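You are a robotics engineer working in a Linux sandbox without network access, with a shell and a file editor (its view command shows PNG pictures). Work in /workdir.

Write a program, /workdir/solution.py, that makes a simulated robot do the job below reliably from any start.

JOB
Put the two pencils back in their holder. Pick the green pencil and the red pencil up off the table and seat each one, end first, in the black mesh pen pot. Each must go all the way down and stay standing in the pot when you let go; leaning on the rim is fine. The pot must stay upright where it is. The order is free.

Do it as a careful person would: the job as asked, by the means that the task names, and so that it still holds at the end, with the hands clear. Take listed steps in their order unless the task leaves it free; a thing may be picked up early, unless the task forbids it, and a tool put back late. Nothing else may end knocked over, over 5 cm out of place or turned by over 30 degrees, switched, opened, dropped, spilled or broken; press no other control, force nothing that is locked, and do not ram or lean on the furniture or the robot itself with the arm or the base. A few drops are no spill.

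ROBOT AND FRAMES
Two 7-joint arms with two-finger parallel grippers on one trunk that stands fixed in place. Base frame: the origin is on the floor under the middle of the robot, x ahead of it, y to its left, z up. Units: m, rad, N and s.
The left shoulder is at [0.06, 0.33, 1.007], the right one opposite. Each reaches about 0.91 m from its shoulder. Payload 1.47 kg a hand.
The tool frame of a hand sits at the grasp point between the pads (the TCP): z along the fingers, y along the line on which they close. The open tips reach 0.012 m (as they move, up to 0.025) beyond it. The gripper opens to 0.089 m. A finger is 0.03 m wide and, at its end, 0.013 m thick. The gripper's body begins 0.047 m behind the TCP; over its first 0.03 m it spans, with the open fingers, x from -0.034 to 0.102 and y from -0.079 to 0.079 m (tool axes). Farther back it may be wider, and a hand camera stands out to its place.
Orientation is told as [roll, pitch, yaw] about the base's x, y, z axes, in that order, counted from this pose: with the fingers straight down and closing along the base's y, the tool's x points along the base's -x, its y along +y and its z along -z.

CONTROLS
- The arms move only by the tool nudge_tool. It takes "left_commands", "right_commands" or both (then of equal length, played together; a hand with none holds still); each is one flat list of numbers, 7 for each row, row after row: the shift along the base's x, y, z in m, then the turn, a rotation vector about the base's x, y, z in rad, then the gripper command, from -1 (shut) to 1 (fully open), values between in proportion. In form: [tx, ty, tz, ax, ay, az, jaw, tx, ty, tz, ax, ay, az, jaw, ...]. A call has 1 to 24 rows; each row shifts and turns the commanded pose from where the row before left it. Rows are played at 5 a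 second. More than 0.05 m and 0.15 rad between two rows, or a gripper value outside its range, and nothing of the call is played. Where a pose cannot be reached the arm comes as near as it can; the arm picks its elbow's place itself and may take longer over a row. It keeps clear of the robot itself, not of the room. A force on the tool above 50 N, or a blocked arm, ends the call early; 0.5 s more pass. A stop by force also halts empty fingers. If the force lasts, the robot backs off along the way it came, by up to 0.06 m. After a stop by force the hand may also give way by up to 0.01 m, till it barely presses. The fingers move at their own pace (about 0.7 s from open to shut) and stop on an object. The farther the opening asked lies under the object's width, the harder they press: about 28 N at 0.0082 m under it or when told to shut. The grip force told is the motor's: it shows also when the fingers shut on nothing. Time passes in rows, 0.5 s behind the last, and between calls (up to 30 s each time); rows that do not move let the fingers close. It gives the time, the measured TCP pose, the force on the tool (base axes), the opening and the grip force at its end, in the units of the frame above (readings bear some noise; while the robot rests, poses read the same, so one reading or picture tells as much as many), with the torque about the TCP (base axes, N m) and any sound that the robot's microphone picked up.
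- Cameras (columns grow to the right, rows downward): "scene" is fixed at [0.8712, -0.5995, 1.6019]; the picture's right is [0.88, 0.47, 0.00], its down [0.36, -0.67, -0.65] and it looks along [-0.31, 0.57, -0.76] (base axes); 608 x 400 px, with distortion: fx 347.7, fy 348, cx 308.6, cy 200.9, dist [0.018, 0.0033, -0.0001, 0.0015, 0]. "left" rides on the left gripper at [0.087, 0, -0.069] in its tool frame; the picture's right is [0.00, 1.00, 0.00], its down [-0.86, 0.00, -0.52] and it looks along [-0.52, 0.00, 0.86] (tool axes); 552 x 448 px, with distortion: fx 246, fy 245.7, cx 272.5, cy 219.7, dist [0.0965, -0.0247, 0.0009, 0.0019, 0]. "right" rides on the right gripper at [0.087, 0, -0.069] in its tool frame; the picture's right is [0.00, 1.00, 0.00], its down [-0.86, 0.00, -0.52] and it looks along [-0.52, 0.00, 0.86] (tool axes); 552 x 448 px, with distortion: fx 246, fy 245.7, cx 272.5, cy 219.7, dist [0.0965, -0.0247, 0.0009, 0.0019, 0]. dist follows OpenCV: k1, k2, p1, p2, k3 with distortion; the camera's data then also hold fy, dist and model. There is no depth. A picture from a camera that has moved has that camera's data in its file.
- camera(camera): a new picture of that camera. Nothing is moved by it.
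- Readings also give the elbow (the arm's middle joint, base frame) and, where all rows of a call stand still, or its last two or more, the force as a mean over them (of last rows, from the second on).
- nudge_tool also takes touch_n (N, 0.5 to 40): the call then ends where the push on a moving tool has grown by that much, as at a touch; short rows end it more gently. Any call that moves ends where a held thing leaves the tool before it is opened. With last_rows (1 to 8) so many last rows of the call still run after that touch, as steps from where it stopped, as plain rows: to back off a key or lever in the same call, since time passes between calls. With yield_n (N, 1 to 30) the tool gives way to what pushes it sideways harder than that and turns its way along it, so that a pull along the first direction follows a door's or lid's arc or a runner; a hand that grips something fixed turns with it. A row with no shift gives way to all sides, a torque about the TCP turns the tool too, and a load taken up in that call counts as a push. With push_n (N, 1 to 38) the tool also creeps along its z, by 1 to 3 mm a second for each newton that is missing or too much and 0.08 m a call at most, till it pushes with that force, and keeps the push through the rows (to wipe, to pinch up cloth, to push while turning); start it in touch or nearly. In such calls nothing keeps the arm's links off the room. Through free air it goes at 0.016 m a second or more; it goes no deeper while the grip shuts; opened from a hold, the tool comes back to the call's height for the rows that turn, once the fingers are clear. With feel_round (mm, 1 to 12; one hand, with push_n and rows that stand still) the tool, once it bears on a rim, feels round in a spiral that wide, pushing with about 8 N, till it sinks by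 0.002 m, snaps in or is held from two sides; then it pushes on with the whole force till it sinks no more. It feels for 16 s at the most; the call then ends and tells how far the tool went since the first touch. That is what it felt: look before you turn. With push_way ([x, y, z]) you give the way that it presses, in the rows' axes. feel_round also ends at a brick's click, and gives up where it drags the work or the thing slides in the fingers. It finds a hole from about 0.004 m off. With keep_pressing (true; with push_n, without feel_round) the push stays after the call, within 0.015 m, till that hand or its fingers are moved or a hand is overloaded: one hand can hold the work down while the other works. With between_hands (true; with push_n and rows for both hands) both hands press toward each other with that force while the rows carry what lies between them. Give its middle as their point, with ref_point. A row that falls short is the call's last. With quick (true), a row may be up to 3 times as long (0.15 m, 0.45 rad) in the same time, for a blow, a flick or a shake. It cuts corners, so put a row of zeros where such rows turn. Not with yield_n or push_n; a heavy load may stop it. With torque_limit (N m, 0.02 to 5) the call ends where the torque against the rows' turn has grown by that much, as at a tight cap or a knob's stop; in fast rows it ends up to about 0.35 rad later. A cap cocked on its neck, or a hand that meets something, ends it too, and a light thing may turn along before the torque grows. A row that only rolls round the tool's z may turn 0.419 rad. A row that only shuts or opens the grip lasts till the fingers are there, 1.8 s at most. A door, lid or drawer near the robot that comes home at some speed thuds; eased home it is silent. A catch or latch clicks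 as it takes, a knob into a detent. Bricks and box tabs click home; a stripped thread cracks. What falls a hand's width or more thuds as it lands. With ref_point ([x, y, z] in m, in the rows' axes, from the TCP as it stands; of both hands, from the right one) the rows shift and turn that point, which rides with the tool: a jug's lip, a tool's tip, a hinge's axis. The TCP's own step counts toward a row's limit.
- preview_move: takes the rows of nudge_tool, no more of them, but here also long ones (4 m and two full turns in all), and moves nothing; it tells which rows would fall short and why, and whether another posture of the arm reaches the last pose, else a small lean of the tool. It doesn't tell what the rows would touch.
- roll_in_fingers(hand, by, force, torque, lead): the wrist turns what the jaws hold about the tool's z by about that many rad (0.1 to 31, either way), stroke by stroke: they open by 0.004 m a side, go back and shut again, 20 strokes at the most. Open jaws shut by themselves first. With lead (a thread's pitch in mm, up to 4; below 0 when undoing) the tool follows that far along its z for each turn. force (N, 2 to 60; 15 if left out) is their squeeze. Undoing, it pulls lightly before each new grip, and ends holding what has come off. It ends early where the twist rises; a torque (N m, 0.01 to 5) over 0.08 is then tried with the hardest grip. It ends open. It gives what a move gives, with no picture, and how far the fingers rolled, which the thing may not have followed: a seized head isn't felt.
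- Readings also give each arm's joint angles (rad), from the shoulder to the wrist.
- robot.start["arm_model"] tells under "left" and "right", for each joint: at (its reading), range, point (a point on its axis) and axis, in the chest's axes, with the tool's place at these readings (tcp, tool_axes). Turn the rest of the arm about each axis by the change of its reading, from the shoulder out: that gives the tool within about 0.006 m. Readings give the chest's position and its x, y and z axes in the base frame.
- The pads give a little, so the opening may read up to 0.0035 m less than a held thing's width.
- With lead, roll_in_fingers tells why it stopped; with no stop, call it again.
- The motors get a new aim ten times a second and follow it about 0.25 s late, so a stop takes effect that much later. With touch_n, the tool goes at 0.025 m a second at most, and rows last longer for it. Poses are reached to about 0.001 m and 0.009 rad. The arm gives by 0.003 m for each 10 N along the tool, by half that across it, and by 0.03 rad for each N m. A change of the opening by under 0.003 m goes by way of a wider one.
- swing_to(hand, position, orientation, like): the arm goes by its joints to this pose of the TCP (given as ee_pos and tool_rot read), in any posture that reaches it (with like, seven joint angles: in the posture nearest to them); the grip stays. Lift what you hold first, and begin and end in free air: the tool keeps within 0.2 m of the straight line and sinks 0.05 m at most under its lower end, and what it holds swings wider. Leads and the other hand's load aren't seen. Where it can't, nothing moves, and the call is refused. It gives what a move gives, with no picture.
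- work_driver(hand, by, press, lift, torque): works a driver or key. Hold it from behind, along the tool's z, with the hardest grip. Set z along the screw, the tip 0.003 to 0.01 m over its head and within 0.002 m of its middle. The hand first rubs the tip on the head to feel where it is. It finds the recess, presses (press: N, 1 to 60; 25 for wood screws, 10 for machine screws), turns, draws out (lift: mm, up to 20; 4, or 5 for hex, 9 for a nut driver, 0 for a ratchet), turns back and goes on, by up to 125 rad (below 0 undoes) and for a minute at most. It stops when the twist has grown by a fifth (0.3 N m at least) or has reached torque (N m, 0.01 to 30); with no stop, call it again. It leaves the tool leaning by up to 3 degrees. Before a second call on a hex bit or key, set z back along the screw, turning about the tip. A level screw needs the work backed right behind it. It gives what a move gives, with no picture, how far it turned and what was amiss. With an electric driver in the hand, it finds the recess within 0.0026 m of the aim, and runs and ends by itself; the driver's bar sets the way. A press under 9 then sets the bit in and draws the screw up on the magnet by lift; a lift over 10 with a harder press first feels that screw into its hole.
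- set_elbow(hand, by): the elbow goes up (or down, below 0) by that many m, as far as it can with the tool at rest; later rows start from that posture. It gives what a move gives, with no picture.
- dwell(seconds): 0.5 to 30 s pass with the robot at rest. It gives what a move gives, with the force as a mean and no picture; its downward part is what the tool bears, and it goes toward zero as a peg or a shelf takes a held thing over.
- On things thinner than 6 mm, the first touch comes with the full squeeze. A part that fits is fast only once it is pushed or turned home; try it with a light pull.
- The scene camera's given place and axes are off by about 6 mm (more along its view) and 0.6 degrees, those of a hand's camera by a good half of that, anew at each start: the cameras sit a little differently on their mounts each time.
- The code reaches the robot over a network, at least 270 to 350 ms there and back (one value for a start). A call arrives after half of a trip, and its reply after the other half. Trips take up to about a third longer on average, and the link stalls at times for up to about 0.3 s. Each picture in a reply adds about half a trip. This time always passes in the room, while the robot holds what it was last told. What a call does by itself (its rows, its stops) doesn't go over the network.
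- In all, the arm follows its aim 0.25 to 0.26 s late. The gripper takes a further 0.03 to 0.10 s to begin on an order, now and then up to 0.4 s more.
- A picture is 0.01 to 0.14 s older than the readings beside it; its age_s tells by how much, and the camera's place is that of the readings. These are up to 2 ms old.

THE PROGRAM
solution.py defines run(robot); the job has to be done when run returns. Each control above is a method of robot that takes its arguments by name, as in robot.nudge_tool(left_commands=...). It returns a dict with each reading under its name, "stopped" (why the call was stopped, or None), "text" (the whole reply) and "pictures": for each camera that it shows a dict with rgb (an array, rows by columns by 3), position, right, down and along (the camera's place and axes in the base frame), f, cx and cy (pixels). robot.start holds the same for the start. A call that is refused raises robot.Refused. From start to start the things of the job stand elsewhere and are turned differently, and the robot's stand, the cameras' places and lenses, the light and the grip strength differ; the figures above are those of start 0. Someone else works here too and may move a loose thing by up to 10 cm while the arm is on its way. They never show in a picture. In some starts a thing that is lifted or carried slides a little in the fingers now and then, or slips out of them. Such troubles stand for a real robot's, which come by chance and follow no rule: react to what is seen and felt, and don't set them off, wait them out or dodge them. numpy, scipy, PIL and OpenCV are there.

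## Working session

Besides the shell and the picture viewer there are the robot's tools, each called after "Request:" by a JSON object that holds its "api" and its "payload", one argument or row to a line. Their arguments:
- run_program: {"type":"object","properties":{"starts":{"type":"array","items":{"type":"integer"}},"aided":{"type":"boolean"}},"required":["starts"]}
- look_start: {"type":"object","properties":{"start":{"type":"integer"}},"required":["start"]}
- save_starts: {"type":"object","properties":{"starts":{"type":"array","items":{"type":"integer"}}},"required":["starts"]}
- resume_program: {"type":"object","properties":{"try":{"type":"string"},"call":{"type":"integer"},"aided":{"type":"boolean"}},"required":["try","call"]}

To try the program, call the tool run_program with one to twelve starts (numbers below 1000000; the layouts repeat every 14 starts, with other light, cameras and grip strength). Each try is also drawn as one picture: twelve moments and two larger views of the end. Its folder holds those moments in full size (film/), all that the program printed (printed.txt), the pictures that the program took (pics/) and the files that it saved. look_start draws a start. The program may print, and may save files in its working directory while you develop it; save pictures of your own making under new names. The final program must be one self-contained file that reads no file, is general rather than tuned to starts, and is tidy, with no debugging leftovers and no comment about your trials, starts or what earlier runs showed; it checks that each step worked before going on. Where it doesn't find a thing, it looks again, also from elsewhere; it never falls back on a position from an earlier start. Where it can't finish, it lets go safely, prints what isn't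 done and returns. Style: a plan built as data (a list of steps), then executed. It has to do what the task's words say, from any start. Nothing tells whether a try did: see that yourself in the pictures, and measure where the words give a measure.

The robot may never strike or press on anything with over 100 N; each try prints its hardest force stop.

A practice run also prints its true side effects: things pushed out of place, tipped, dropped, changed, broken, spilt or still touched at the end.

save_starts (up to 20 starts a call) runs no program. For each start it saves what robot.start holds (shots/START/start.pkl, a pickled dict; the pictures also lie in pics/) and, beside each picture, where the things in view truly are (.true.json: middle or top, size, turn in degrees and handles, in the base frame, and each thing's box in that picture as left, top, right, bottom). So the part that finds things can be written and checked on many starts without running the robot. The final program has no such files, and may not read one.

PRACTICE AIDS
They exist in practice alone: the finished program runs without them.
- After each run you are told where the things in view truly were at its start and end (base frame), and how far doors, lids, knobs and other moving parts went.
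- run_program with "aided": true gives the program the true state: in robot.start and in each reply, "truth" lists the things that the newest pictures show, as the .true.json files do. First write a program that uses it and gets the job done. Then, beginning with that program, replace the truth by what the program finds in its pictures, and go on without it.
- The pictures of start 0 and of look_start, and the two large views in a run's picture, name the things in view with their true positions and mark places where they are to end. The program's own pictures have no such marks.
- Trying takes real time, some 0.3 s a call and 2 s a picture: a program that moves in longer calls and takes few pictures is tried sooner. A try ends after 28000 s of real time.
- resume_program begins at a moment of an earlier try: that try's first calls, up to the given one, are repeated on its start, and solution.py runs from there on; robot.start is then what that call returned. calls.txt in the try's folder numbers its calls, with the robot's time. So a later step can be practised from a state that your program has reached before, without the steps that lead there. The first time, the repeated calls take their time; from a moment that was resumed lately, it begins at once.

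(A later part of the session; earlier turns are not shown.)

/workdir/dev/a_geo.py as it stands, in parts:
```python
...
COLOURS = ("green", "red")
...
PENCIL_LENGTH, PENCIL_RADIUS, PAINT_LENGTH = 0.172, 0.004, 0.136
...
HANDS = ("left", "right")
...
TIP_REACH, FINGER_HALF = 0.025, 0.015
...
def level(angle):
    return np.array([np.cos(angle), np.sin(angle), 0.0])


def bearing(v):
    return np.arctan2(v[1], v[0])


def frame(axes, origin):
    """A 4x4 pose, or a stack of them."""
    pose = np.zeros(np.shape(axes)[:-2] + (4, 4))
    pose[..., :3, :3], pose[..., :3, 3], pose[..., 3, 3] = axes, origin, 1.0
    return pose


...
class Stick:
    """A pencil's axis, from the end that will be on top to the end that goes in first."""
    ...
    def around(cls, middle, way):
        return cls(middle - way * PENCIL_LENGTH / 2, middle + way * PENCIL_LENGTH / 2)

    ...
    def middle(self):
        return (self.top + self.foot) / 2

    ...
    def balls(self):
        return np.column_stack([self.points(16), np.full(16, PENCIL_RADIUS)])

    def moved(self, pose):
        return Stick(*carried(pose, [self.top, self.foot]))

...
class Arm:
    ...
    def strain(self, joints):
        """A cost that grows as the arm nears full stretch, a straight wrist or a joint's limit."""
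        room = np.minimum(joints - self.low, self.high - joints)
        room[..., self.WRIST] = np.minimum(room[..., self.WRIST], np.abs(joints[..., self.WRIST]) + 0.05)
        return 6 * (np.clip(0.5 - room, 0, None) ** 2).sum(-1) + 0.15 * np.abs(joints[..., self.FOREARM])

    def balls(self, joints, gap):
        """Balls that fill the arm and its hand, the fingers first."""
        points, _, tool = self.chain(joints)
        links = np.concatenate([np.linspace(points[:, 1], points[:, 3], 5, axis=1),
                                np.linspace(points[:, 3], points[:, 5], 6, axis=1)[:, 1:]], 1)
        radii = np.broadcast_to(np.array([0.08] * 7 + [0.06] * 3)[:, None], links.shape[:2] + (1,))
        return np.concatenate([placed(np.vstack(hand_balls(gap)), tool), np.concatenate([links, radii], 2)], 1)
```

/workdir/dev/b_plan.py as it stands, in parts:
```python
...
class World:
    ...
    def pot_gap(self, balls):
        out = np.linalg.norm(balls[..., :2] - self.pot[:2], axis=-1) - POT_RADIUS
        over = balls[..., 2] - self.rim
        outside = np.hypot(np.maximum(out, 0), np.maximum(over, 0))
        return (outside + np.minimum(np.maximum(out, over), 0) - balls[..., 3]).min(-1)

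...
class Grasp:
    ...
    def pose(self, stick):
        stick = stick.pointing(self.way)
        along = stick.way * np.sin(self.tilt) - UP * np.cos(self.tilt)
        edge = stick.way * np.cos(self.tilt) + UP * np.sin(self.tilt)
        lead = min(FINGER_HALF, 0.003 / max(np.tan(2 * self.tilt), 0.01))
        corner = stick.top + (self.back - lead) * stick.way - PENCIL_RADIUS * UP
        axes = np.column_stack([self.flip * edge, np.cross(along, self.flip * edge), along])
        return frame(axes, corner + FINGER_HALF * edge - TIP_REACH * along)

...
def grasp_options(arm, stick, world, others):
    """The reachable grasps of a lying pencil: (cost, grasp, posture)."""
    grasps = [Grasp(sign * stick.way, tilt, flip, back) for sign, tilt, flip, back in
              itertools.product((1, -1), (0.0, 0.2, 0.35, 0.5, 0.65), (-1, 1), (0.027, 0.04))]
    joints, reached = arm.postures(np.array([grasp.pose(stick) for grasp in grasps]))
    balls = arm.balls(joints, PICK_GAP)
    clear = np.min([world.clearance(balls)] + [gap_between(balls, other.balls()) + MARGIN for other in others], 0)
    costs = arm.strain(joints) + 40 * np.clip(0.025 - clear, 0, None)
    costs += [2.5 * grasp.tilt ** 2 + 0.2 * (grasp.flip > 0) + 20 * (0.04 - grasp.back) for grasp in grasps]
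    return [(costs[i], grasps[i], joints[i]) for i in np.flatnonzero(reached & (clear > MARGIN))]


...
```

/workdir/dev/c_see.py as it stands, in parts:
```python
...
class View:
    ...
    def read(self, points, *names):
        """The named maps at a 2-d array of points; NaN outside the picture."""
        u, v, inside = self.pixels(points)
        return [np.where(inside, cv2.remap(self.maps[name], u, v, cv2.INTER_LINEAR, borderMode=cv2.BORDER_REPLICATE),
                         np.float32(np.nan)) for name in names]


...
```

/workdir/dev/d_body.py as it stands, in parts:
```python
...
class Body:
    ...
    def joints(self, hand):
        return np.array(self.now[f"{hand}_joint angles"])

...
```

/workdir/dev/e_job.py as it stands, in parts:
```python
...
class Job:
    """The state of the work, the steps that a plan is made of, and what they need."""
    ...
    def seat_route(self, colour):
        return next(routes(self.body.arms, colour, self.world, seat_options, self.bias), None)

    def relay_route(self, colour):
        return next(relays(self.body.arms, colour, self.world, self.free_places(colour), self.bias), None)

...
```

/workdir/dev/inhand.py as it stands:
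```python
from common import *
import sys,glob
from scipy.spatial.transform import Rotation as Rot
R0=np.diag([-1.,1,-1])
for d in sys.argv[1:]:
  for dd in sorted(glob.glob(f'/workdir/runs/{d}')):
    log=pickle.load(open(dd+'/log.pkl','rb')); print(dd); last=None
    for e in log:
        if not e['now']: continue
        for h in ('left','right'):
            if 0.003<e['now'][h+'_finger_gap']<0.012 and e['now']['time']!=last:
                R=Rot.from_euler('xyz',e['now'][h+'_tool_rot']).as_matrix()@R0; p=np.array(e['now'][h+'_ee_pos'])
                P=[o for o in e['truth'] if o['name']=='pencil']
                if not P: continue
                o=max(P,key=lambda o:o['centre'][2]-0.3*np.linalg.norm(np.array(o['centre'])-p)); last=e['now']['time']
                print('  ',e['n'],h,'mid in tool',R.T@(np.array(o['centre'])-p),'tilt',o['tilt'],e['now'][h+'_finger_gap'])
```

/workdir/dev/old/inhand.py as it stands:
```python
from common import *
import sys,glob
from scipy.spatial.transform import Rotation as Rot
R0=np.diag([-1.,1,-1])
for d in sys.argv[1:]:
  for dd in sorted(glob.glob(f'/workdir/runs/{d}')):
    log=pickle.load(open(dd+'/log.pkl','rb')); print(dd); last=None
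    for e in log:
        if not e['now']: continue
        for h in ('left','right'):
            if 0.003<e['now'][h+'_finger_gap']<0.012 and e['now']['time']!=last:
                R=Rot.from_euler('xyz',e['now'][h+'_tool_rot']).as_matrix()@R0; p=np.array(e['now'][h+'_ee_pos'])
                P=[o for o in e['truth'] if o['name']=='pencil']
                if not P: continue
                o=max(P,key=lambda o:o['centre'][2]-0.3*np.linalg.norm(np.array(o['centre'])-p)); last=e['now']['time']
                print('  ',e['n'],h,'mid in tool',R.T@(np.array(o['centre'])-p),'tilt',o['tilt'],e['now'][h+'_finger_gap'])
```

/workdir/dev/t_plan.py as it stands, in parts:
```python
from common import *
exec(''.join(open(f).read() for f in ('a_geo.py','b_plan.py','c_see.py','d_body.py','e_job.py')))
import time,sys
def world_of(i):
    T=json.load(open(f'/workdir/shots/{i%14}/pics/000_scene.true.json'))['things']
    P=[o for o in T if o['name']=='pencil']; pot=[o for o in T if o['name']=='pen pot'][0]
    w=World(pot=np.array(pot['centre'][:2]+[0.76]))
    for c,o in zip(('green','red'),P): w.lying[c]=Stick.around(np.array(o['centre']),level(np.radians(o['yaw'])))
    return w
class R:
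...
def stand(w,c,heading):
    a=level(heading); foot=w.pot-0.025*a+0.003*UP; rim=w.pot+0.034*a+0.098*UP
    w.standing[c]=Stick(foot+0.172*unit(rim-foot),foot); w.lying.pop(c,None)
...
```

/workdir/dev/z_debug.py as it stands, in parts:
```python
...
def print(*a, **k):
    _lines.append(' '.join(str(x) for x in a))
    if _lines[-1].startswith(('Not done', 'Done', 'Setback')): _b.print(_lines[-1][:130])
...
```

```bash
cd /workdir; cat > dev/brief.py <<'E'
import sys,re,glob
for d in sys.argv[1:]:
  for dd in sorted(glob.glob(f'/workdir/runs/{d}')):
    print('==',dd); prev=[]
    L=open(dd+'/debug.txt').read().split('\n')
    for i,l in enumerate(L):
        if l.startswith('      route'): print(re.sub(r'np.float64|array|\s\s+','',l)[:170])
        if l.startswith(('Setback','Not done','Traceback')):
            st=[x for x in L[:i] if 'pencil: ' in x][-1:] 
            mv=[x for x in L[:i] if re.match(r'   \[\d+\] t=',x)][-1:]
            cam=[x for x in L[:i] if 'camera' in x and x.count("'cil'")==2][-1:]; cam2=[x for x in L[i:] if 'camera' in x and x.count("'cil'")==2][:1]
            print('  !',st,l[9:60],'|',mv and mv[0][3:95])
            for c in cam+cam2: print('       ',c[c.index('[('):].replace("'",''))
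E
python dev/brief.py 006_start2 006_start7
```

```text
== /workdir/runs/006_start2
route left Grasp(way=([0.9652, 0.2613, 0.]), tilt=0.5, flip=1, back=0.04) Seat(heading=(-1.3505833088190542), lean=0.25, aside=0.0)
  ! ['green pencil: approach'] the way is out of reach | [16] t=51.5 nudge_tool left rows=4 [0.8185, 0.1086, 0.8984] gap 0.0273 0.0 F [0.2, -0.4, -0.
        [(cil, [0.931, 0.042, 0.764], 13.0, 126), (pot, [0.676, 0.02, 0.809], 20.0, 0), (cil, [0.827, -0.281, 0.764], -46.0, 0)]
        [(cil, [0.931, 0.042, 0.764], 13.0, 126), (pot, [0.676, 0.02, 0.809], 20.0, 0), (cil, [0.827, -0.281, 0.764], -46.0, 0)]
route right Grasp(way=([ 0.704 , -0.7102, -0.]), tilt=0.2, flip=-1, back=0.027) Seat(heading=(0.5215998587923723), lean=0.25, aside=0.0)
  ! ['red pencil: take'] the right hand did not get where it was sent (stopp | [38] t=106.8 nudge_tool right rows=4 [0.7937, -0.2491, 0.8326] gap 0.0001 22.6 F [0.3, 0.2, 
        [(cil, [0.931, 0.042, 0.764], 13.0, 126), (pot, [0.676, 0.02, 0.809], 20.0, 0), (cil, [0.827, -0.281, 0.764], -46.0, 0)]
        [(cil, [0.931, 0.042, 0.764], 13.0, 126), (pot, [0.676, 0.02, 0.809], 20.0, 0), (cil, [0.827, -0.278, 0.764], -47.0, 0)]
route right Grasp(way=([ 0.6936, -0.7203, -0.]), tilt=0.35, flip=-1, back=0.027) Seat(heading=(1.4015998587923724), lean=0.25, aside=0.0)
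  ! ['red pencil: take'] the pencil is not in the fingers | [61] t=165.3 nudge_tool right rows=4 [0.7942, -0.2444, 0.8344] gap 0.0002 22.4 F [0.1, -0.1,
        [(cil, [0.931, 0.042, 0.764], 13.0, 126), (pot, [0.676, 0.02, 0.809], 20.0, 0), (cil, [0.827, -0.278, 0.764], -47.0, 0)]
        [(cil, [0.931, 0.042, 0.764], 13.0, 126), (pot, [0.676, 0.02, 0.809], 20.0, 0), (cil, [0.826, -0.277, 0.764], -47.0, 0)]
route right Grasp(way=([ 0.6928, -0.7212, -0.]), tilt=0.35, flip=1, back=0.027) Seat(heading=(1.4015998587923724), lean=0.25, aside=0.0)
  ! ['red pencil: carry'] the right hand did not get where it was sent (stopp | [87] t=217.9 nudge_tool right rows=17 [0.7288, -0.1047, 1.0046] gap 0.0001 22.8 F [0.6, -0.6
        [(cil, [0.931, 0.042, 0.764], 13.0, 126), (pot, [0.676, 0.02, 0.809], 20.0, 0), (cil, [0.822, -0.279, 0.808], -46.0, 1)]
        [(cil, [0.931, 0.042, 0.764], 13.0, 126), (pot, [0.676, 0.02, 0.809], 20.0, 0), (cil, [0.78, -0.18, 0.764], -60.0, 54)]
route right Grasp(way=([ 0.4963, -0.8681, -0.]), tilt=0.0, flip=-1, back=0.027) Seat(heading=(0.5215998587923723), lean=0.25, aside=0.0)
  ! ['red pencil: approach'] the chosen grasp no longer fits | [101] t=253.8 nudge_tool right rows=3 [0.7387, -0.1427, 0.8958] gap 0.0275 0.1 F [0.2, -0.3,
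        [(cil, [0.931, 0.042, 0.764], 13.0, 126), (pot, [0.676, 0.02, 0.809], 20.0, 0), (cil, [0.78, -0.18, 0.764], -60.0, 54)]
        [(cil, [0.931, 0.042, 0.764], 13.0, 126), (pot, [0.676, 0.02, 0.809], 20.0, 0), (cil, [0.78, -0.18, 0.764], -60.0, 54)]
route right Grasp(way=([ 0.4966, -0.868 , -0.]), tilt=0.2, flip=1, back=0.027) Seat(heading=(1.4015998587923724), lean=0.25, aside=0.0)
  ! ['red pencil: carry'] the right hand did not get where it was sent (stopp | [129] t=312.2 nudge_tool right rows=18 [0.7189, -0.0706, 0.9997] gap 0.0 21.9 F [0.7, -0.6, 
        [(cil, [0.931, 0.042, 0.764], 13.0, 126), (pot, [0.676, 0.02, 0.809], 20.0, 0), (cil, [0.777, -0.182, 0.809], -59.0, 43)]
        [(cil, [0.931, 0.042, 0.764], 13.0, 126), (pot, [0.676, 0.02, 0.809], 20.0, 0), (cil, [0.778, -0.033, 0.764], -126.0, 18)]
route right Grasp(way=([0.586 , 0.8103, 0.]), tilt=0.2, flip=-1, back=0.027) Seat(heading=(0.5215998587923723), lean=0.25, aside=0.0)
  ! ['red pencil: lower'] the pencil is not in the fingers | [157] t=370.4 nudge_tool right rows=13 [0.6717, 0.0238, 1.0091] gap 0.0 23.0 F [-0.1, 0.5, 0
        [(cil, [0.931, 0.042, 0.764], 13.0, 126), (pot, [0.676, 0.02, 0.809], 20.0, 0), (cil, [0.681, 0.027, 0.981], 30.0, 77)]
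        [(cil, [0.931, 0.042, 0.764], 13.0, 126), (pot, [0.676, 0.02, 0.809], 20.0, 0), (cil, [0.691, 0.026, 0.835], 23.0, 72)]
  ! ['red pencil: lower']  the green pencil is not in the pot | [167] t=396.1 swing_to right rows=0 [0.4522, -0.4306, 1.1448] gap 0.0891 0.1 F [0.0, -0.2, -
        [(cil, [0.931, 0.042, 0.764], 13.0, 126), (pot, [0.676, 0.02, 0.809], 20.0, 0), (cil, [0.691, 0.026, 0.835], 23.0, 72)]
== /workdir/runs/006_start7
route right Grasp(way=([ 0.6812, -0.7321, -0.]), tilt=0.2, flip=-1, back=0.027) Seat(heading=(0.3939254635044592), lean=0.25, aside=0.0)
  ! ['red pencil: carry'] the right hand did not get where it was sent (stopp | [17] t=41.1 nudge_tool right rows=20 [0.7486, -0.1866, 0.9279] gap 0.0001 18.7 F [0.6, 0.8, 
        [(cil, [0.828, 0.205, 0.764], 54.0, 0), (pot, [0.677, -0.076, 0.809], 87.0, 0), (cil, [0.815, -0.317, 0.808], 134.0, 10)]
        [(cil, [0.828, 0.205, 0.764], 54.0, 0), (pot, [0.677, -0.076, 0.809], 87.0, 0), (cil, [0.798, -0.294, 0.764], 119.0, 36)]
route right Grasp(way=([ 0.4799, -0.8773, -0.]), tilt=0.0, flip=-1, back=0.027) Seat(heading=(0.39217847793251204), lean=0.25, aside=0.0)
  ! ['red pencil: lower'] the right hand did not get where it was sent (stopp | [53] t=127.9 nudge_tool right rows=9 [0.6832, -0.0721, 1.0387] gap 0.0 18.7 F [-0.3, -0.9, 0
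        [(cil, [0.828, 0.205, 0.764], 54.0, 0), (pot, [0.677, -0.076, 0.809], 87.0, 0), (cil, [0.684, -0.068, 0.848], 22.0, 77)]
        [(cil, [0.828, 0.205, 0.764], 54.0, 0), (pot, [0.677, -0.076, 0.809], 87.0, 0), (cil, [0.663, -0.084, 0.835], -152.0, 104)]
route left Grasp(way=([0.5937, 0.8047, 0.]), tilt=0.5, flip=-1, back=0.027) Seat(heading=(0.2857584686056941), lean=0.2, aside=-0.016)
```

```bash
cd /workdir; sed -n '/red pencil: take/,/Setback/p' runs/006_start2/debug.txt | grep -v find_ | grep -v swing | cut -c1-215 | head -70
```

```text
red pencil: take
   [35] t=99.3 nudge_tool right rows=1 [0.7957, -0.2472, 0.8006] gap 0.0276 0.1 F [-0.2, 0.3, 0.5] q [ 0.17  1.14 -0.03  0.78 -0.15  1.11 -2.11]  
   [36] t=102.7 nudge_tool right rows=16 [0.7963, -0.2473, 0.7876] gap 0.0276 0.4 F [-0.7, 0.5, 1.0] q [ 0.17  1.16 -0.03  0.8  -0.16  1.08 -2.1 ] stopped in row 12 (right hand): the force on the tool changed by as 
   [37] t=104.6 nudge_tool right rows=3 [0.7963, -0.2472, 0.7878] gap 0.0065 27.8 F [-0.3, 0.9, 0.5] q [ 0.17  1.16 -0.03  0.8  -0.16  1.07 -2.1 ]  
   [38] t=106.8 nudge_tool right rows=4 [0.7937, -0.2491, 0.8326] gap 0.0001 22.6 F [0.3, 0.2, -0.3] q [ 0.17  1.08 -0.03  0.8  -0.16  1.14 -2.12] stopped in row 4 (right hand): the held thing left the tool; the com
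Setback: the right hand did not get where it was sent (stopped in row 4 (right hand): the held thing left the tool; the commanded pose is now the measured one)
red pencil: take
   [58] t=158.2 nudge_tool right rows=1 [0.7973, -0.2444, 0.8018] gap 0.0285 0.0 F [-0.1, -1.1, 0.5] q [ 0.27  1.04 -0.15  1.   -0.22  0.92 -1.99]  
   [59] t=161.7 nudge_tool right rows=16 [0.7973, -0.2438, 0.7886] gap 0.0285 0.1 F [-0.1, 0.3, 1.4] q [ 0.26  1.08 -0.14  0.98 -0.22  0.92 -1.99] stopped in row 13 (right hand): the force on the tool changed by as 
   [60] t=163.6 nudge_tool right rows=3 [0.7969, -0.2452, 0.7889] gap 0.0076 28.0 F [1.5, 0.0, 0.8] q [ 0.26  1.07 -0.14  0.99 -0.22  0.91 -1.99]  
   [61] t=165.3 nudge_tool right rows=4 [0.7942, -0.2444, 0.8344] gap 0.0002 22.4 F [0.1, -0.1, 0.2] q [ 0.26  0.99 -0.13  1.   -0.22  0.97 -2.01]  
Setback: the pencil is not in the fingers
red pencil: take
   [81] t=207.0 nudge_tool right rows=1 [0.7875, -0.2413, 0.8013] gap 0.0279 0.0 F [0.4, -0.3, -0.2] q [ 0.28  1.   -0.14  1.08 -0.22  0.89  1.15]  
   [82] t=210.3 nudge_tool right rows=16 [0.7885, -0.2393, 0.7887] gap 0.0279 0.4 F [0.3, -0.3, 1.0] q [ 0.28  1.03 -0.14  1.07 -0.22  0.88  1.16] stopped in row 12 (right hand): the force on the tool changed by as 
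   [83] t=212.2 nudge_tool right rows=3 [0.7886, -0.2393, 0.7888] gap 0.0078 27.7 F [0.9, 0.5, -0.6] q [ 0.28  1.03 -0.14  1.07 -0.22  0.87  1.16]  
   [84] t=213.8 nudge_tool right rows=4 [0.7853, -0.2403, 0.833] gap 0.0078 27.6 F [0.5, -0.8, 0.0] q [ 0.28  0.95 -0.15  1.08 -0.22  0.94  1.14]  
red pencil: carry
   [85] camera left [('cil', [0.931, 0.042, 0.764], 13.0, 126), ('pot', [0.676, 0.02, 0.809], 20.0, 0), ('cil', [0.822, -0.279, 0.808], -46.0, 1)]
   [86] preview every row is in reach
   [87] t=217.9 nudge_tool right rows=17 [0.7288, -0.1047, 1.0046] gap 0.0001 22.8 F [0.6, -0.6, 0.3] q [0.14 0.63 0.12 1.18 0.35 1.08 1.42] stopped in row 11 (right hand): the held thing left the tool; the commande
Setback: the right hand did not get where it was sent (stopped in row 11 (right hand): the held thing left the tool; the commanded pose is now the measured one)
red pencil: take
   [123] t=301.2 nudge_tool right rows=1 [0.7508, -0.1337, 0.8005] gap 0.028 0.1 F [-0.3, -0.2, 1.1] q [ 0.36  1.1  -0.06  0.84 -0.15  1.17  1.44]  
   [124] t=304.5 nudge_tool right rows=16 [0.7498, -0.1341, 0.7876] gap 0.028 0.1 F [-0.4, -0.4, 0.0] q [ 0.36  1.12 -0.06  0.85 -0.15  1.14  1.45] stopped in row 12 (right hand): the force on the tool changed by as
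   [125] t=306.2 nudge_tool right rows=3 [0.7498, -0.1341, 0.7876] gap 0.0077 28.1 F [0.1, 0.2, 0.4] q [ 0.36  1.12 -0.06  0.86 -0.15  1.14  1.45]  
   [126] t=308.0 nudge_tool right rows=4 [0.7484, -0.1351, 0.8325] gap 0.0077 27.2 F [0.0, 1.0, -0.7] q [ 0.36  1.05 -0.06  0.84 -0.15  1.22  1.44]  
red pencil: carry
   [127] camera left [('cil', [0.931, 0.042, 0.764], 13.0, 126), ('pot', [0.676, 0.02, 0.809], 20.0, 0), ('cil', [0.777, -0.182, 0.809], -59.0, 43)]
   [128] preview every row is in reach
   [129] t=312.2 nudge_tool right rows=18 [0.7189, -0.0706, 0.9997] gap 0.0 21.9 F [0.7, -0.6, 0.0] q [0.14 0.79 0.19 0.92 0.32 1.3  1.52] stopped in row 11 (right hand): the held thing left the tool; the commanded 
Setback: the right hand did not get where it was sent (stopped in row 11 (right hand): the held thing left the tool; the commanded pose is now the measured one)
red pencil: take
   [148] t=351.4 nudge_tool right rows=1 [0.7435, -0.0779, 0.8001] gap 0.0279 0.0 F [0.6, 0.6, -0.2] q [0.31 1.   0.02 1.05 0.12 0.93 2.45]  
   [149] t=354.8 nudge_tool right rows=16 [0.745, -0.0774, 0.7874] gap 0.0279 0.1 F [0.1, -0.6, 0.5] q [0.31 1.02 0.02 1.04 0.13 0.91 2.44] stopped in row 12 (right hand): the force on the tool changed by as much as
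   [150] t=356.6 nudge_tool right rows=3 [0.745, -0.0774, 0.7874] gap 0.0068 28.2 F [0.2, -0.1, 0.9] q [0.31 1.03 0.02 1.04 0.13 0.91 2.44]  
   [151] t=358.3 nudge_tool right rows=4 [0.7425, -0.0785, 0.8311] gap 0.0068 27.6 F [0.6, -0.2, -0.1] q [0.31 0.95 0.01 1.05 0.13 0.98 2.45]  
red pencil: carry
   [152] camera left [('cil', [0.931, 0.042, 0.764], 13.0, 126), ('pot', [0.676, 0.02, 0.809], 20.0, 0), ('cil', [0.775, -0.032, 0.808], -125.0, 19)]
   [153] preview every row is in reach
   [154] t=365.2 nudge_tool right rows=23 [0.6725, 0.0232, 1.0408] gap 0.0068 28.1 F [-0.7, -1.2, -0.5] q [ 0.82  0.4  -0.47  1.93 -0.61 -0.35  0.69]  
red pencil: aim
   [155] camera left [('cil', [0.931, 0.042, 0.764], 13.0, 126), ('pot', [0.676, 0.02, 0.809], 20.0, 0), ('cil', [0.681, 0.027, 0.981], 30.0, 77)]
   [156] t=367.1 nudge_tool right rows=1 [0.6723, 0.0229, 1.0398] gap 0.0068 27.7 F [-0.1, 0.3, -0.1] q [ 0.8   0.39 -0.45  1.93 -0.63 -0.34  0.69]  
red pencil: lower
   [157] t=370.4 nudge_tool right rows=13 [0.6717, 0.0238, 1.0091] gap 0.0 23.0 F [-0.1, 0.5, 0.4] q [ 0.92  0.48 -0.59  1.94 -0.6  -0.44  0.74] stopped in row 12 (right hand): the held thing left the tool; the comm
Setback: the pencil is not in the fingers
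```

```bash
cd /workdir; for d in runs/004_start0 runs/005_*; do echo $d; grep -E "Grasp|^gap|left the tool;" $d/debug.txt | grep -v Setback | sed -E 's/way=array\([^)]*\), //; s/Seat.*//; s/ F \[.*left the tool.*/ DROP/' | tr '\n' ' '; echo; done
```

```text
runs/004_start0

runs/005_start1
green left Grasp(tilt=0.0, flip=-1, back=0.04)  gap 0.0076 gap 0.0076 gap 0.0076 [ 0.1971  0.3849  0.0256  2.2226 -0.0003 -0.7867 -0.0099] [-0.058  0.401  0.335  2.218  0.086 -0.789 -0.175] red right Grasp(tilt=0.0, flip=-1, back=0.04)  gap 0.0075 gap 0.0075 gap 0.0075 [ 1.3509  1.0745 -0.9692  1.0474 -0.805   0.7361  1.7499] [ 1.253  0.997 -0.726  1.018 -1.063  0.833  1.826] 
runs/005_start11
green left Grasp(tilt=0.0, flip=-1, back=0.04)  gap 0.0074 gap 0.0074 
runs/005_start2
green left Grasp(tilt=0.5, flip=1, back=0.027)  gap 0.0076 gap 0.0076    [16] t=39.6 nudge_tool left rows=16 [0.689, 0.0354, 1.0211] gap 0.0 22.2 DROP 
runs/005_start4
green left Grasp(tilt=0.0, flip=-1, back=0.04)  gap 0.0078 gap 0.0078 gap 0.0078 [ 0.6022  0.4011 -0.075   2.1971  0.0001 -0.7763  0.03  ] [ 1.157  0.518 -0.782  2.183 -0.229 -0.796  0.489] red right Grasp(tilt=0.0, flip=-1, back=0.04)  gap 0.0079 gap 0.0079 gap 0.0079 [ 1.6106  0.619  -1.0306  1.7195 -1.151   0.7689  1.9834] [ 0.944  0.403 -0.131  1.7   -1.545  1.119  2.07 ] 
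runs/005_start5
red right Grasp(tilt=0.0, flip=-1, back=0.04)  gap 0.007 gap 0.007 gap 0.007 [ 0.3547  0.4404  0.0928  2.133   0.0024 -0.7507 -0.0422] [ 0.679  0.456 -0.305  2.128 -0.099 -0.756  0.192] 
runs/005_start7
green left Grasp(tilt=0.5, flip=-1, back=0.027)  gap 0.0076 gap 0.0    [16] t=32.1 nudge_tool left rows=15 [0.7964, 0.1672, 0.8318] gap 0.0 18.7 DROP 
runs/005_start8
green left Grasp(tilt=0.0, flip=-1, back=0.04)  gap 0.0079 gap 0.0079 gap 0.0079 [ 0.3366  0.6257 -0.0732  1.811  -0.0083 -0.6146  0.0496] [ 0.731  0.731 -0.691  1.784 -0.311 -0.651  0.667] red right Grasp(tilt=0.0, flip=-1, back=0.04)  gap 0.0072 gap 0.0072 gap 0.0072 [ 1.1104  1.0845 -0.9464  0.969  -0.6338  0.4612  1.5333] [ 0.744  0.934 -0.087  0.894 -1.473  0.752  1.728] 
runs/005_start9
green left Grasp(tilt=0.0, flip=-1, back=0.04)  gap 0.0076 gap 0.0076    [16] t=38.5 nudge_tool left rows=14 [0.6414, 0.0492, 0.9615] gap 0.0 22.3 DROP grep: runs/004_start0/debug.txt: No such file or directory
```

```bash
cd /workdir; grep -n -A42 "red pencil: take" runs/006_start7/debug.txt | sed -n '44,100p' | grep -v "find_pot\|find_lying" | cut -c1-225 | head -34; cd dev; python inhand.py '006_start[357]'
```

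```text
--
89:red pencil: take
90-   [37] t=96.6 nudge_tool right rows=1 [0.7678, -0.2353, 0.7981] gap 0.0274 0.0 F [0.2, -0.5, -0.2] q [ 0.12  1.14  0.03  0.75 -0.03  1.25 -1.92]  
91-   [38] t=99.6 nudge_tool right rows=16 [0.7673, -0.2352, 0.7852] gap 0.0274 0.0 F [0.1, -0.6, -0.8] q [ 0.12  1.17  0.04  0.74 -0.03  1.24 -1.92] stopped in row 11 (right hand): the force on the tool changed by as much as
92-   [39] t=101.4 nudge_tool right rows=3 [0.7673, -0.2353, 0.7853] gap 0.0072 23.0 F [-1.0, -0.2, 0.3] q [ 0.12  1.17  0.04  0.74 -0.03  1.24 -1.92]  
93-   [40] t=103.1 nudge_tool right rows=4 [0.7649, -0.2362, 0.8294] gap 0.0072 22.6 F [-0.3, 0.2, -0.2] q [ 0.12  1.12  0.04  0.71 -0.03  1.32 -1.92]  
94-red pencil: carry
95-   [41] camera left [('cil', [0.828, 0.205, 0.764], 54.0, 0), ('pot', [0.677, -0.076, 0.809], 87.0, 0), ('cil', [0.797, -0.295, 0.809], 118.0, 33)]
97-   [42] preview every row is in reach
98-   [43] t=108.8 nudge_tool right rows=19 [0.6812, -0.0693, 1.0422] gap 0.0072 23.2 F [-0.3, -0.1, 0.5] q [ 0.05  0.39  0.44  2.15  0.16 -0.7  -0.26]  
99-red pencil: aim
100-   [44] camera left [('cil', [0.828, 0.205, 0.764], 54.0, 0), ('pot', [0.677, -0.076, 0.809], 87.0, 0), ('cil', [0.685, -0.068, 0.972], 22.0, 77)]
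102-      find_held 0.75 off 0.0023 mid [-0.059   0.      0.0229] prior [-0.059  0.     0.021]
103-   [45] t=110.8 nudge_tool right rows=1 [0.6824, -0.0713, 1.0414] gap 0.0072 22.7 F [-0.4, -0.2, 0.7] q [ 0.04  0.4   0.44  2.15  0.14 -0.71 -0.26]  
104-red pencil: lower
105-   [46] t=114.2 nudge_tool right rows=13 [0.6821, -0.0718, 1.0046] gap 0.0072 22.6 F [0.0, -0.5, 0.7] q [ 0.05  0.49  0.42  2.15  0.12 -0.8  -0.26]  
106-   [47] t=117.5 nudge_tool right rows=12 [0.6828, -0.0719, 0.9699] gap 0.0072 22.8 F [0.4, -0.3, 0.7] q [ 0.07  0.58  0.41  2.14  0.09 -0.87 -0.27]  
107-   [48] camera left [('cil', [0.828, 0.205, 0.764], 54.0, 0), ('pot', [0.677, -0.076, 0.809], 87.0, 0), ('cil', [0.686, -0.071, 0.9], 23.0, 77)]
109-   [49] t=122.2 nudge_tool right rows=17 [0.6814, -0.0705, 0.9203] gap 0.0072 22.6 F [-0.3, -0.2, -0.5] q [ 0.07  0.73  0.41  2.11  0.08 -0.98 -0.3 ]  
110-   [50] camera left [('cil', [0.828, 0.205, 0.764], 54.0, 0), ('pot', [0.677, -0.076, 0.809], 87.0, 0), ('cil', [0.685, -0.069, 0.851], 22.0, 77)]
112-   [51] t=124.4 nudge_tool right rows=22 [0.681, -0.0696, 0.9177] gap 0.0072 23.0 F [-0.9, 0.9, -0.3] q [ 0.08  0.73  0.41  2.1   0.08 -0.99 -0.3 ] stopped in row 4 (right hand): the force on the tool changed by as much a
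113-   [52] camera left [('cil', [0.828, 0.205, 0.764], 54.0, 0), ('pot', [0.677, -0.076, 0.809], 87.0, 0), ('cil', [0.684, -0.068, 0.848], 22.0, 77)]
115-   [53] t=127.9 nudge_tool right rows=9 [0.6832, -0.0721, 1.0387] gap 0.0 18.7 F [-0.3, -0.9, 0.1] q [ 0.04  0.4   0.44  2.15  0.15 -0.71 -0.27] stopped in row 9 (right hand): the held thing left the tool; the commanded p
116-Setback: the right hand did not get where it was sent (stopped in row 9 (right hand): the held thing left the tool; the commanded pose is now the measured one)
117-   [54] t=128.9 nudge_tool right rows=1 [0.6832, -0.0721, 1.0386] gap 0.0 19.0 F [-0.6, 0.5, 0.4] q [ 0.04  0.4   0.44  2.15  0.15 -0.71 -0.27]  
118-   [55] t=130.6 nudge_tool right rows=3 [0.6832, -0.0721, 1.0386] gap 0.028 0.1 F [0.8, -0.2, -0.3] q [ 0.04  0.4   0.44  2.15  0.15 -0.71 -0.27]  
119-   [56] t=132.4 nudge_tool right rows=3 [0.6832, -0.0721, 1.0387] gap 0.0889 0.0 F [0.0, 0.7, -0.2] q [ 0.04  0.4   0.44  2.15  0.15 -0.71 -0.27]  
120-   [57] t=133.9 swing_to left rows=0 [0.6883, 0.1247, 1.0069] gap 0.0886 0.1 F [1.2, 0.5, 0.8] q [0.04 0.63 0.18 1.14 0.38 1.33 1.63]  
121-   [58] t=137.6 swing_to right rows=0 [0.4827, -0.0988, 1.007] gap 0.0889 0.1 F [0.1, 0.4, 0.4] q [ 0.59 -0.26 -0.03  2.36 -0.34  0.63 -2.48]  
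122-   [59] camera left [('cil', [0.828, 0.205, 0.764], 54.0, 0), ('pot', [0.677, -0.076, 0.809], 87.0, 0), ('cil', [0.663, -0.084, 0.835], -152.0, 104)]
123-   [60] camera right [('cil', [0.828, 0.205, 0.764], 54.0, 0), ('pot', [0.677, -0.076, 0.809], 87.0, 0), ('cil', [0.663, -0.084, 0.835], -152.0, 104)]
124-   [61] camera scene [('cil', [0.828, 0.205, 0.764], 54.0, 0), ('pot', [0.677, -0.076, 0.809], 87.0, 0), ('cil', [0.663, -0.084, 0.835], -152.0, 104)]
/workdir/runs/006_start3
   33 right mid in tool [-0.0566 -0.0006  0.0211] tilt 36 0.0068
   36 right mid in tool [-0.0573 -0.0006  0.0219] tilt 79 0.0068
   40 right mid in tool [-0.056  -0.0001  0.0212] tilt 79 0.0068
   42 right mid in tool [-0.0569  0.0002  0.0219] tilt 79 0.0068
   44 right mid in tool [-0.0569  0.      0.0222] tilt 79 0.0068
   46 right mid in tool [-0.0567  0.0006  0.0218] tilt 79 0.0068
   49 right mid in tool [-0.0564  0.0004  0.0216] tilt 79 0.0068
   53 right mid in tool [-0.056  -0.0003  0.0221] tilt 79 0.0068
   55 right mid in tool [-0.0565  0.0003  0.022 ] tilt 79 0.0068
   57 right mid in tool [-0.0568  0.0005  0.0214] tilt 79 0.0068
   107 right mid in tool [-0.0483 -0.      0.021 ] tilt 0 0.0075
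   110 right mid in tool [-0.0483  0.0004  0.021 ] tilt 0 0.0075
   113 right mid in tool [-0.0485  0.      0.0202] tilt 84 0.0075
   117 right mid in tool [-0.0485 -0.0002  0.021 ] tilt 84 0.0075
   119 right mid in tool [-0.0491  0.0002  0.0209] tilt 83 0.0075
   121 right mid in tool [-0.0483  0.0002  0.0207] tilt 83 0.0075
/workdir/runs/006_start5
   43 right mid in tool [-0.0409  0.0014  0.0502] tilt 18 0.0069
   46 right mid in tool [-0.0406  0.0019  0.0508] tilt 76 0.0069
   50 right mid in tool [-0.0403  0.0014  0.0505] tilt 76 0.0069
   52 right mid in tool [-0.0399  0.0017  0.0512] tilt 76 0.0069
   54 right mid in tool [-0.0406  0.0008  0.0511] tilt 76 0.0069
   77 right mid in tool [-0.0799 -0.1015 -0.0074] tilt 55 0.0075
   81 right mid in tool [-0.0494  0.0003  0.0213] tilt 78 0.0075
   85 right mid in tool [-0.0497  0.0004  0.0205] tilt 78 0.0075
   87 right mid in tool [-0.0497 -0.0003  0.021 ] tilt 78 0.0075
   89 right mid in tool [-0.0496 -0.0006  0.021 ] tilt 79 0.0068
/workdir/runs/006_start7
   15 right mid in tool [-0.0561  0.0016  0.0362] tilt 10 0.007
   41 right mid in tool [-0.0671  0.0007  0.0199] tilt 33 0.0072
   44 right mid in tool [-0.067   0.0004  0.0214] tilt 77 0.0072
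   48 right mid in tool [-0.067   0.0002  0.0203] tilt 77 0.0072
   50 right mid in tool [-0.0663  0.0001  0.0206] tilt 77 0.0072
   52 right mid in tool [-0.0667 -0.0002  0.0204] tilt 77 0.0072
   76 left mid in tool [-0.0316 -0.0019  0.0465] tilt 4 0.0075
   80 left mid in tool [-0.032  -0.0011  0.0465] tilt 79 0.0067
   84 left mid in tool [-0.0321 -0.0004  0.046 ] tilt 79 0.0067
   86 left mid in tool [-0.0314 -0.0004  0.0464] tilt 79 0.0067
   88 left mid in tool [-0.0313 -0.0005  0.0463] tilt 79 0.0067
   90 left mid in tool [-0.0314 -0.0008  0.0465] tilt 79 0.0064
   93 left mid in tool [-0.0331  0.      0.0474] tilt 80 0.0064
   97 left mid in tool [-0.0333  0.0003  0.0478] tilt 80 0.0064
   99 left mid in tool [-0.0323  0.      0.0481] tilt 80 0.0064
   101 left mid in tool [-0.0323  0.0002  0.0479] tilt 80 0.0064
```

```bash
cd /workdir/dev; python - <<'E'
s=open('b_plan.py').read()
s=s.replace("lead = min(FINGER_HALF, 0.003 / max(np.tan(2 * self.tilt), 0.01))","lead = min(FINGER_HALF, PENCIL_RADIUS / np.tan(2 * self.tilt + 0.001))")
s=s.replace("(0.0, 0.2, 0.35, 0.5, 0.65), (-1, 1)","(0.0, 0.2, 0.35, 0.5, 0.7, 0.9, 1.1), (-1, 1)")
open('b_plan.py','w').write(s)
s=open('a_geo.py').read()
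s=s.replace("""        return 6 * (np.clip(0.5 - room, 0, None) ** 2).sum(-1) + 0.15 * np.abs(joints[..., self.FOREARM])""",
"""        tight = np.clip(0.5 - room, 0, None) ** 2 + 6 * np.clip(0.25 - room, 0, None) ** 2
        return 6 * tight.sum(-1) + 0.15 * np.abs(joints[..., self.FOREARM])""")
open('a_geo.py','w').write(s)
E
cat > t_mc.py <<'E'
from t_plan import *
mode,seed,n=sys.argv[1],int(sys.argv[2]),int(sys.argv[3])
rng=np.random.default_rng(seed); jobs={}; stat={'direct':0,'relay':0,'none':0}
for k in range(n):
    i=int(rng.integers(14))
    job=jobs.setdefault(i,None) or jobs.__setitem__(i,Job(R(i))) or jobs[i]
    edge=job.table_map.front_edge
    while True:
        w=job.world=world_of(i); c=COLOURS[rng.integers(2)]; o=COLOURS[c=='green']
        if rng.random()<0.5: stand(w,o,bearing(w.pot-job.body.arms[HANDS[o=='red']].shoulder))
        st=w.lying[c]
        if mode=='move': w.lying[c]=Stick.around(st.middle+rng.uniform(.05,.1)*level(rng.uniform(0,7)),st.way)
        elif mode=='pot':
            d=rng.uniform(.05,.1)*level(rng.uniform(0,7)); w.pot=w.pot+d; w.standing={a:b.moved(frame(np.eye(3),d)) for a,b in w.standing.items()}
        else:
            m=st.middle+(w.pot-st.middle)*rng.uniform(0.3,1)+rng.normal(0,.06,3); m[2]=.764
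            w.lying[c]=Stick.around(m,level(rng.uniform(0,7)))
        st=w.lying[c]
        if w.pot_gap(st.balls())>0 and st.middle[0]>edge+0.02 and w.pot[0]>edge+0.03: break
    t=time.time(); r=job.seat_route(c); kind='direct'
    if r is None: r=job.relay_route(c); kind='relay' if r else 'none'
    stat[kind]+=1
    if kind=='none': print(i,c,'NONE',st.middle[:2].round(2),int(np.degrees(bearing(st.way))),'pot',w.pot[:2].round(2),'gap %.3f'%w.pot_gap(st.balls()),list(w.standing),'%.0fs'%(time.time()-t),flush=True)
print(mode,stat)
E
export OMP_NUM_THREADS=1 OPENBLAS_NUM_THREADS=1; (timeout 560 python t_mc.py move 1 80 > mc1.txt 2>&1 &) ; timeout 560 python t_mc.py drop 2 80 > mc2.txt 2>&1; sleep 5; cat mc1.txt mc2.txt
```

```text
5 green NONE [0.76 0.01] -178 pot [ 0.68 -0.05] gap 0.016 [] 0s
5 green NONE [0.8  0.02] -178 pot [ 0.68 -0.05] gap 0.030 ['red'] 0s
5 green NONE [0.79 0.02] -178 pot [ 0.68 -0.05] gap 0.028 [] 0s
2 green NONE [0.91 0.07] 16 pot [0.68 0.02] gap 0.110 [] 0s
2 red NONE [ 0.91 -0.25] -45 pot [0.68 0.02] gap 0.228 ['green'] 0s
7 green NONE [0.89 0.23] 53 pot [ 0.68 -0.08] gap 0.242 [] 0s
move {'direct': 69, 'relay': 5, 'none': 6}
12 green NONE [ 0.78 -0.04] -171 pot [0.76 0.01] gap 0.007 [] 0s
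11 red NONE [ 0.79 -0.16] -80 pot [ 0.69 -0.15] gap 0.051 [] 1s
5 green NONE [0.75 0.  ] -6 pot [ 0.68 -0.05] gap 0.014 [] 0s
7 red NONE [ 0.78 -0.12] 28 pot [ 0.68 -0.08] gap 0.043 ['green'] 0s
3 green NONE [ 0.79 -0.04] 94 pot [ 0.78 -0.25] gap 0.084 [] 0s
12 green NONE [0.79 0.05] 147 pot [0.76 0.01] gap 0.000 [] 1s
5 red NONE [ 0.77 -0.04] 34 pot [ 0.68 -0.05] gap 0.000 [] 0s
0 red NONE [ 0.84 -0.02] 100 pot [0.69 0.06] gap 0.088 [] 0s
9 red NONE [ 0.74 -0.04] 19 pot [ 0.68 -0.02] gap 0.000 ['green'] 0s
drop {'direct': 68, 'relay': 3, 'none': 9}
```

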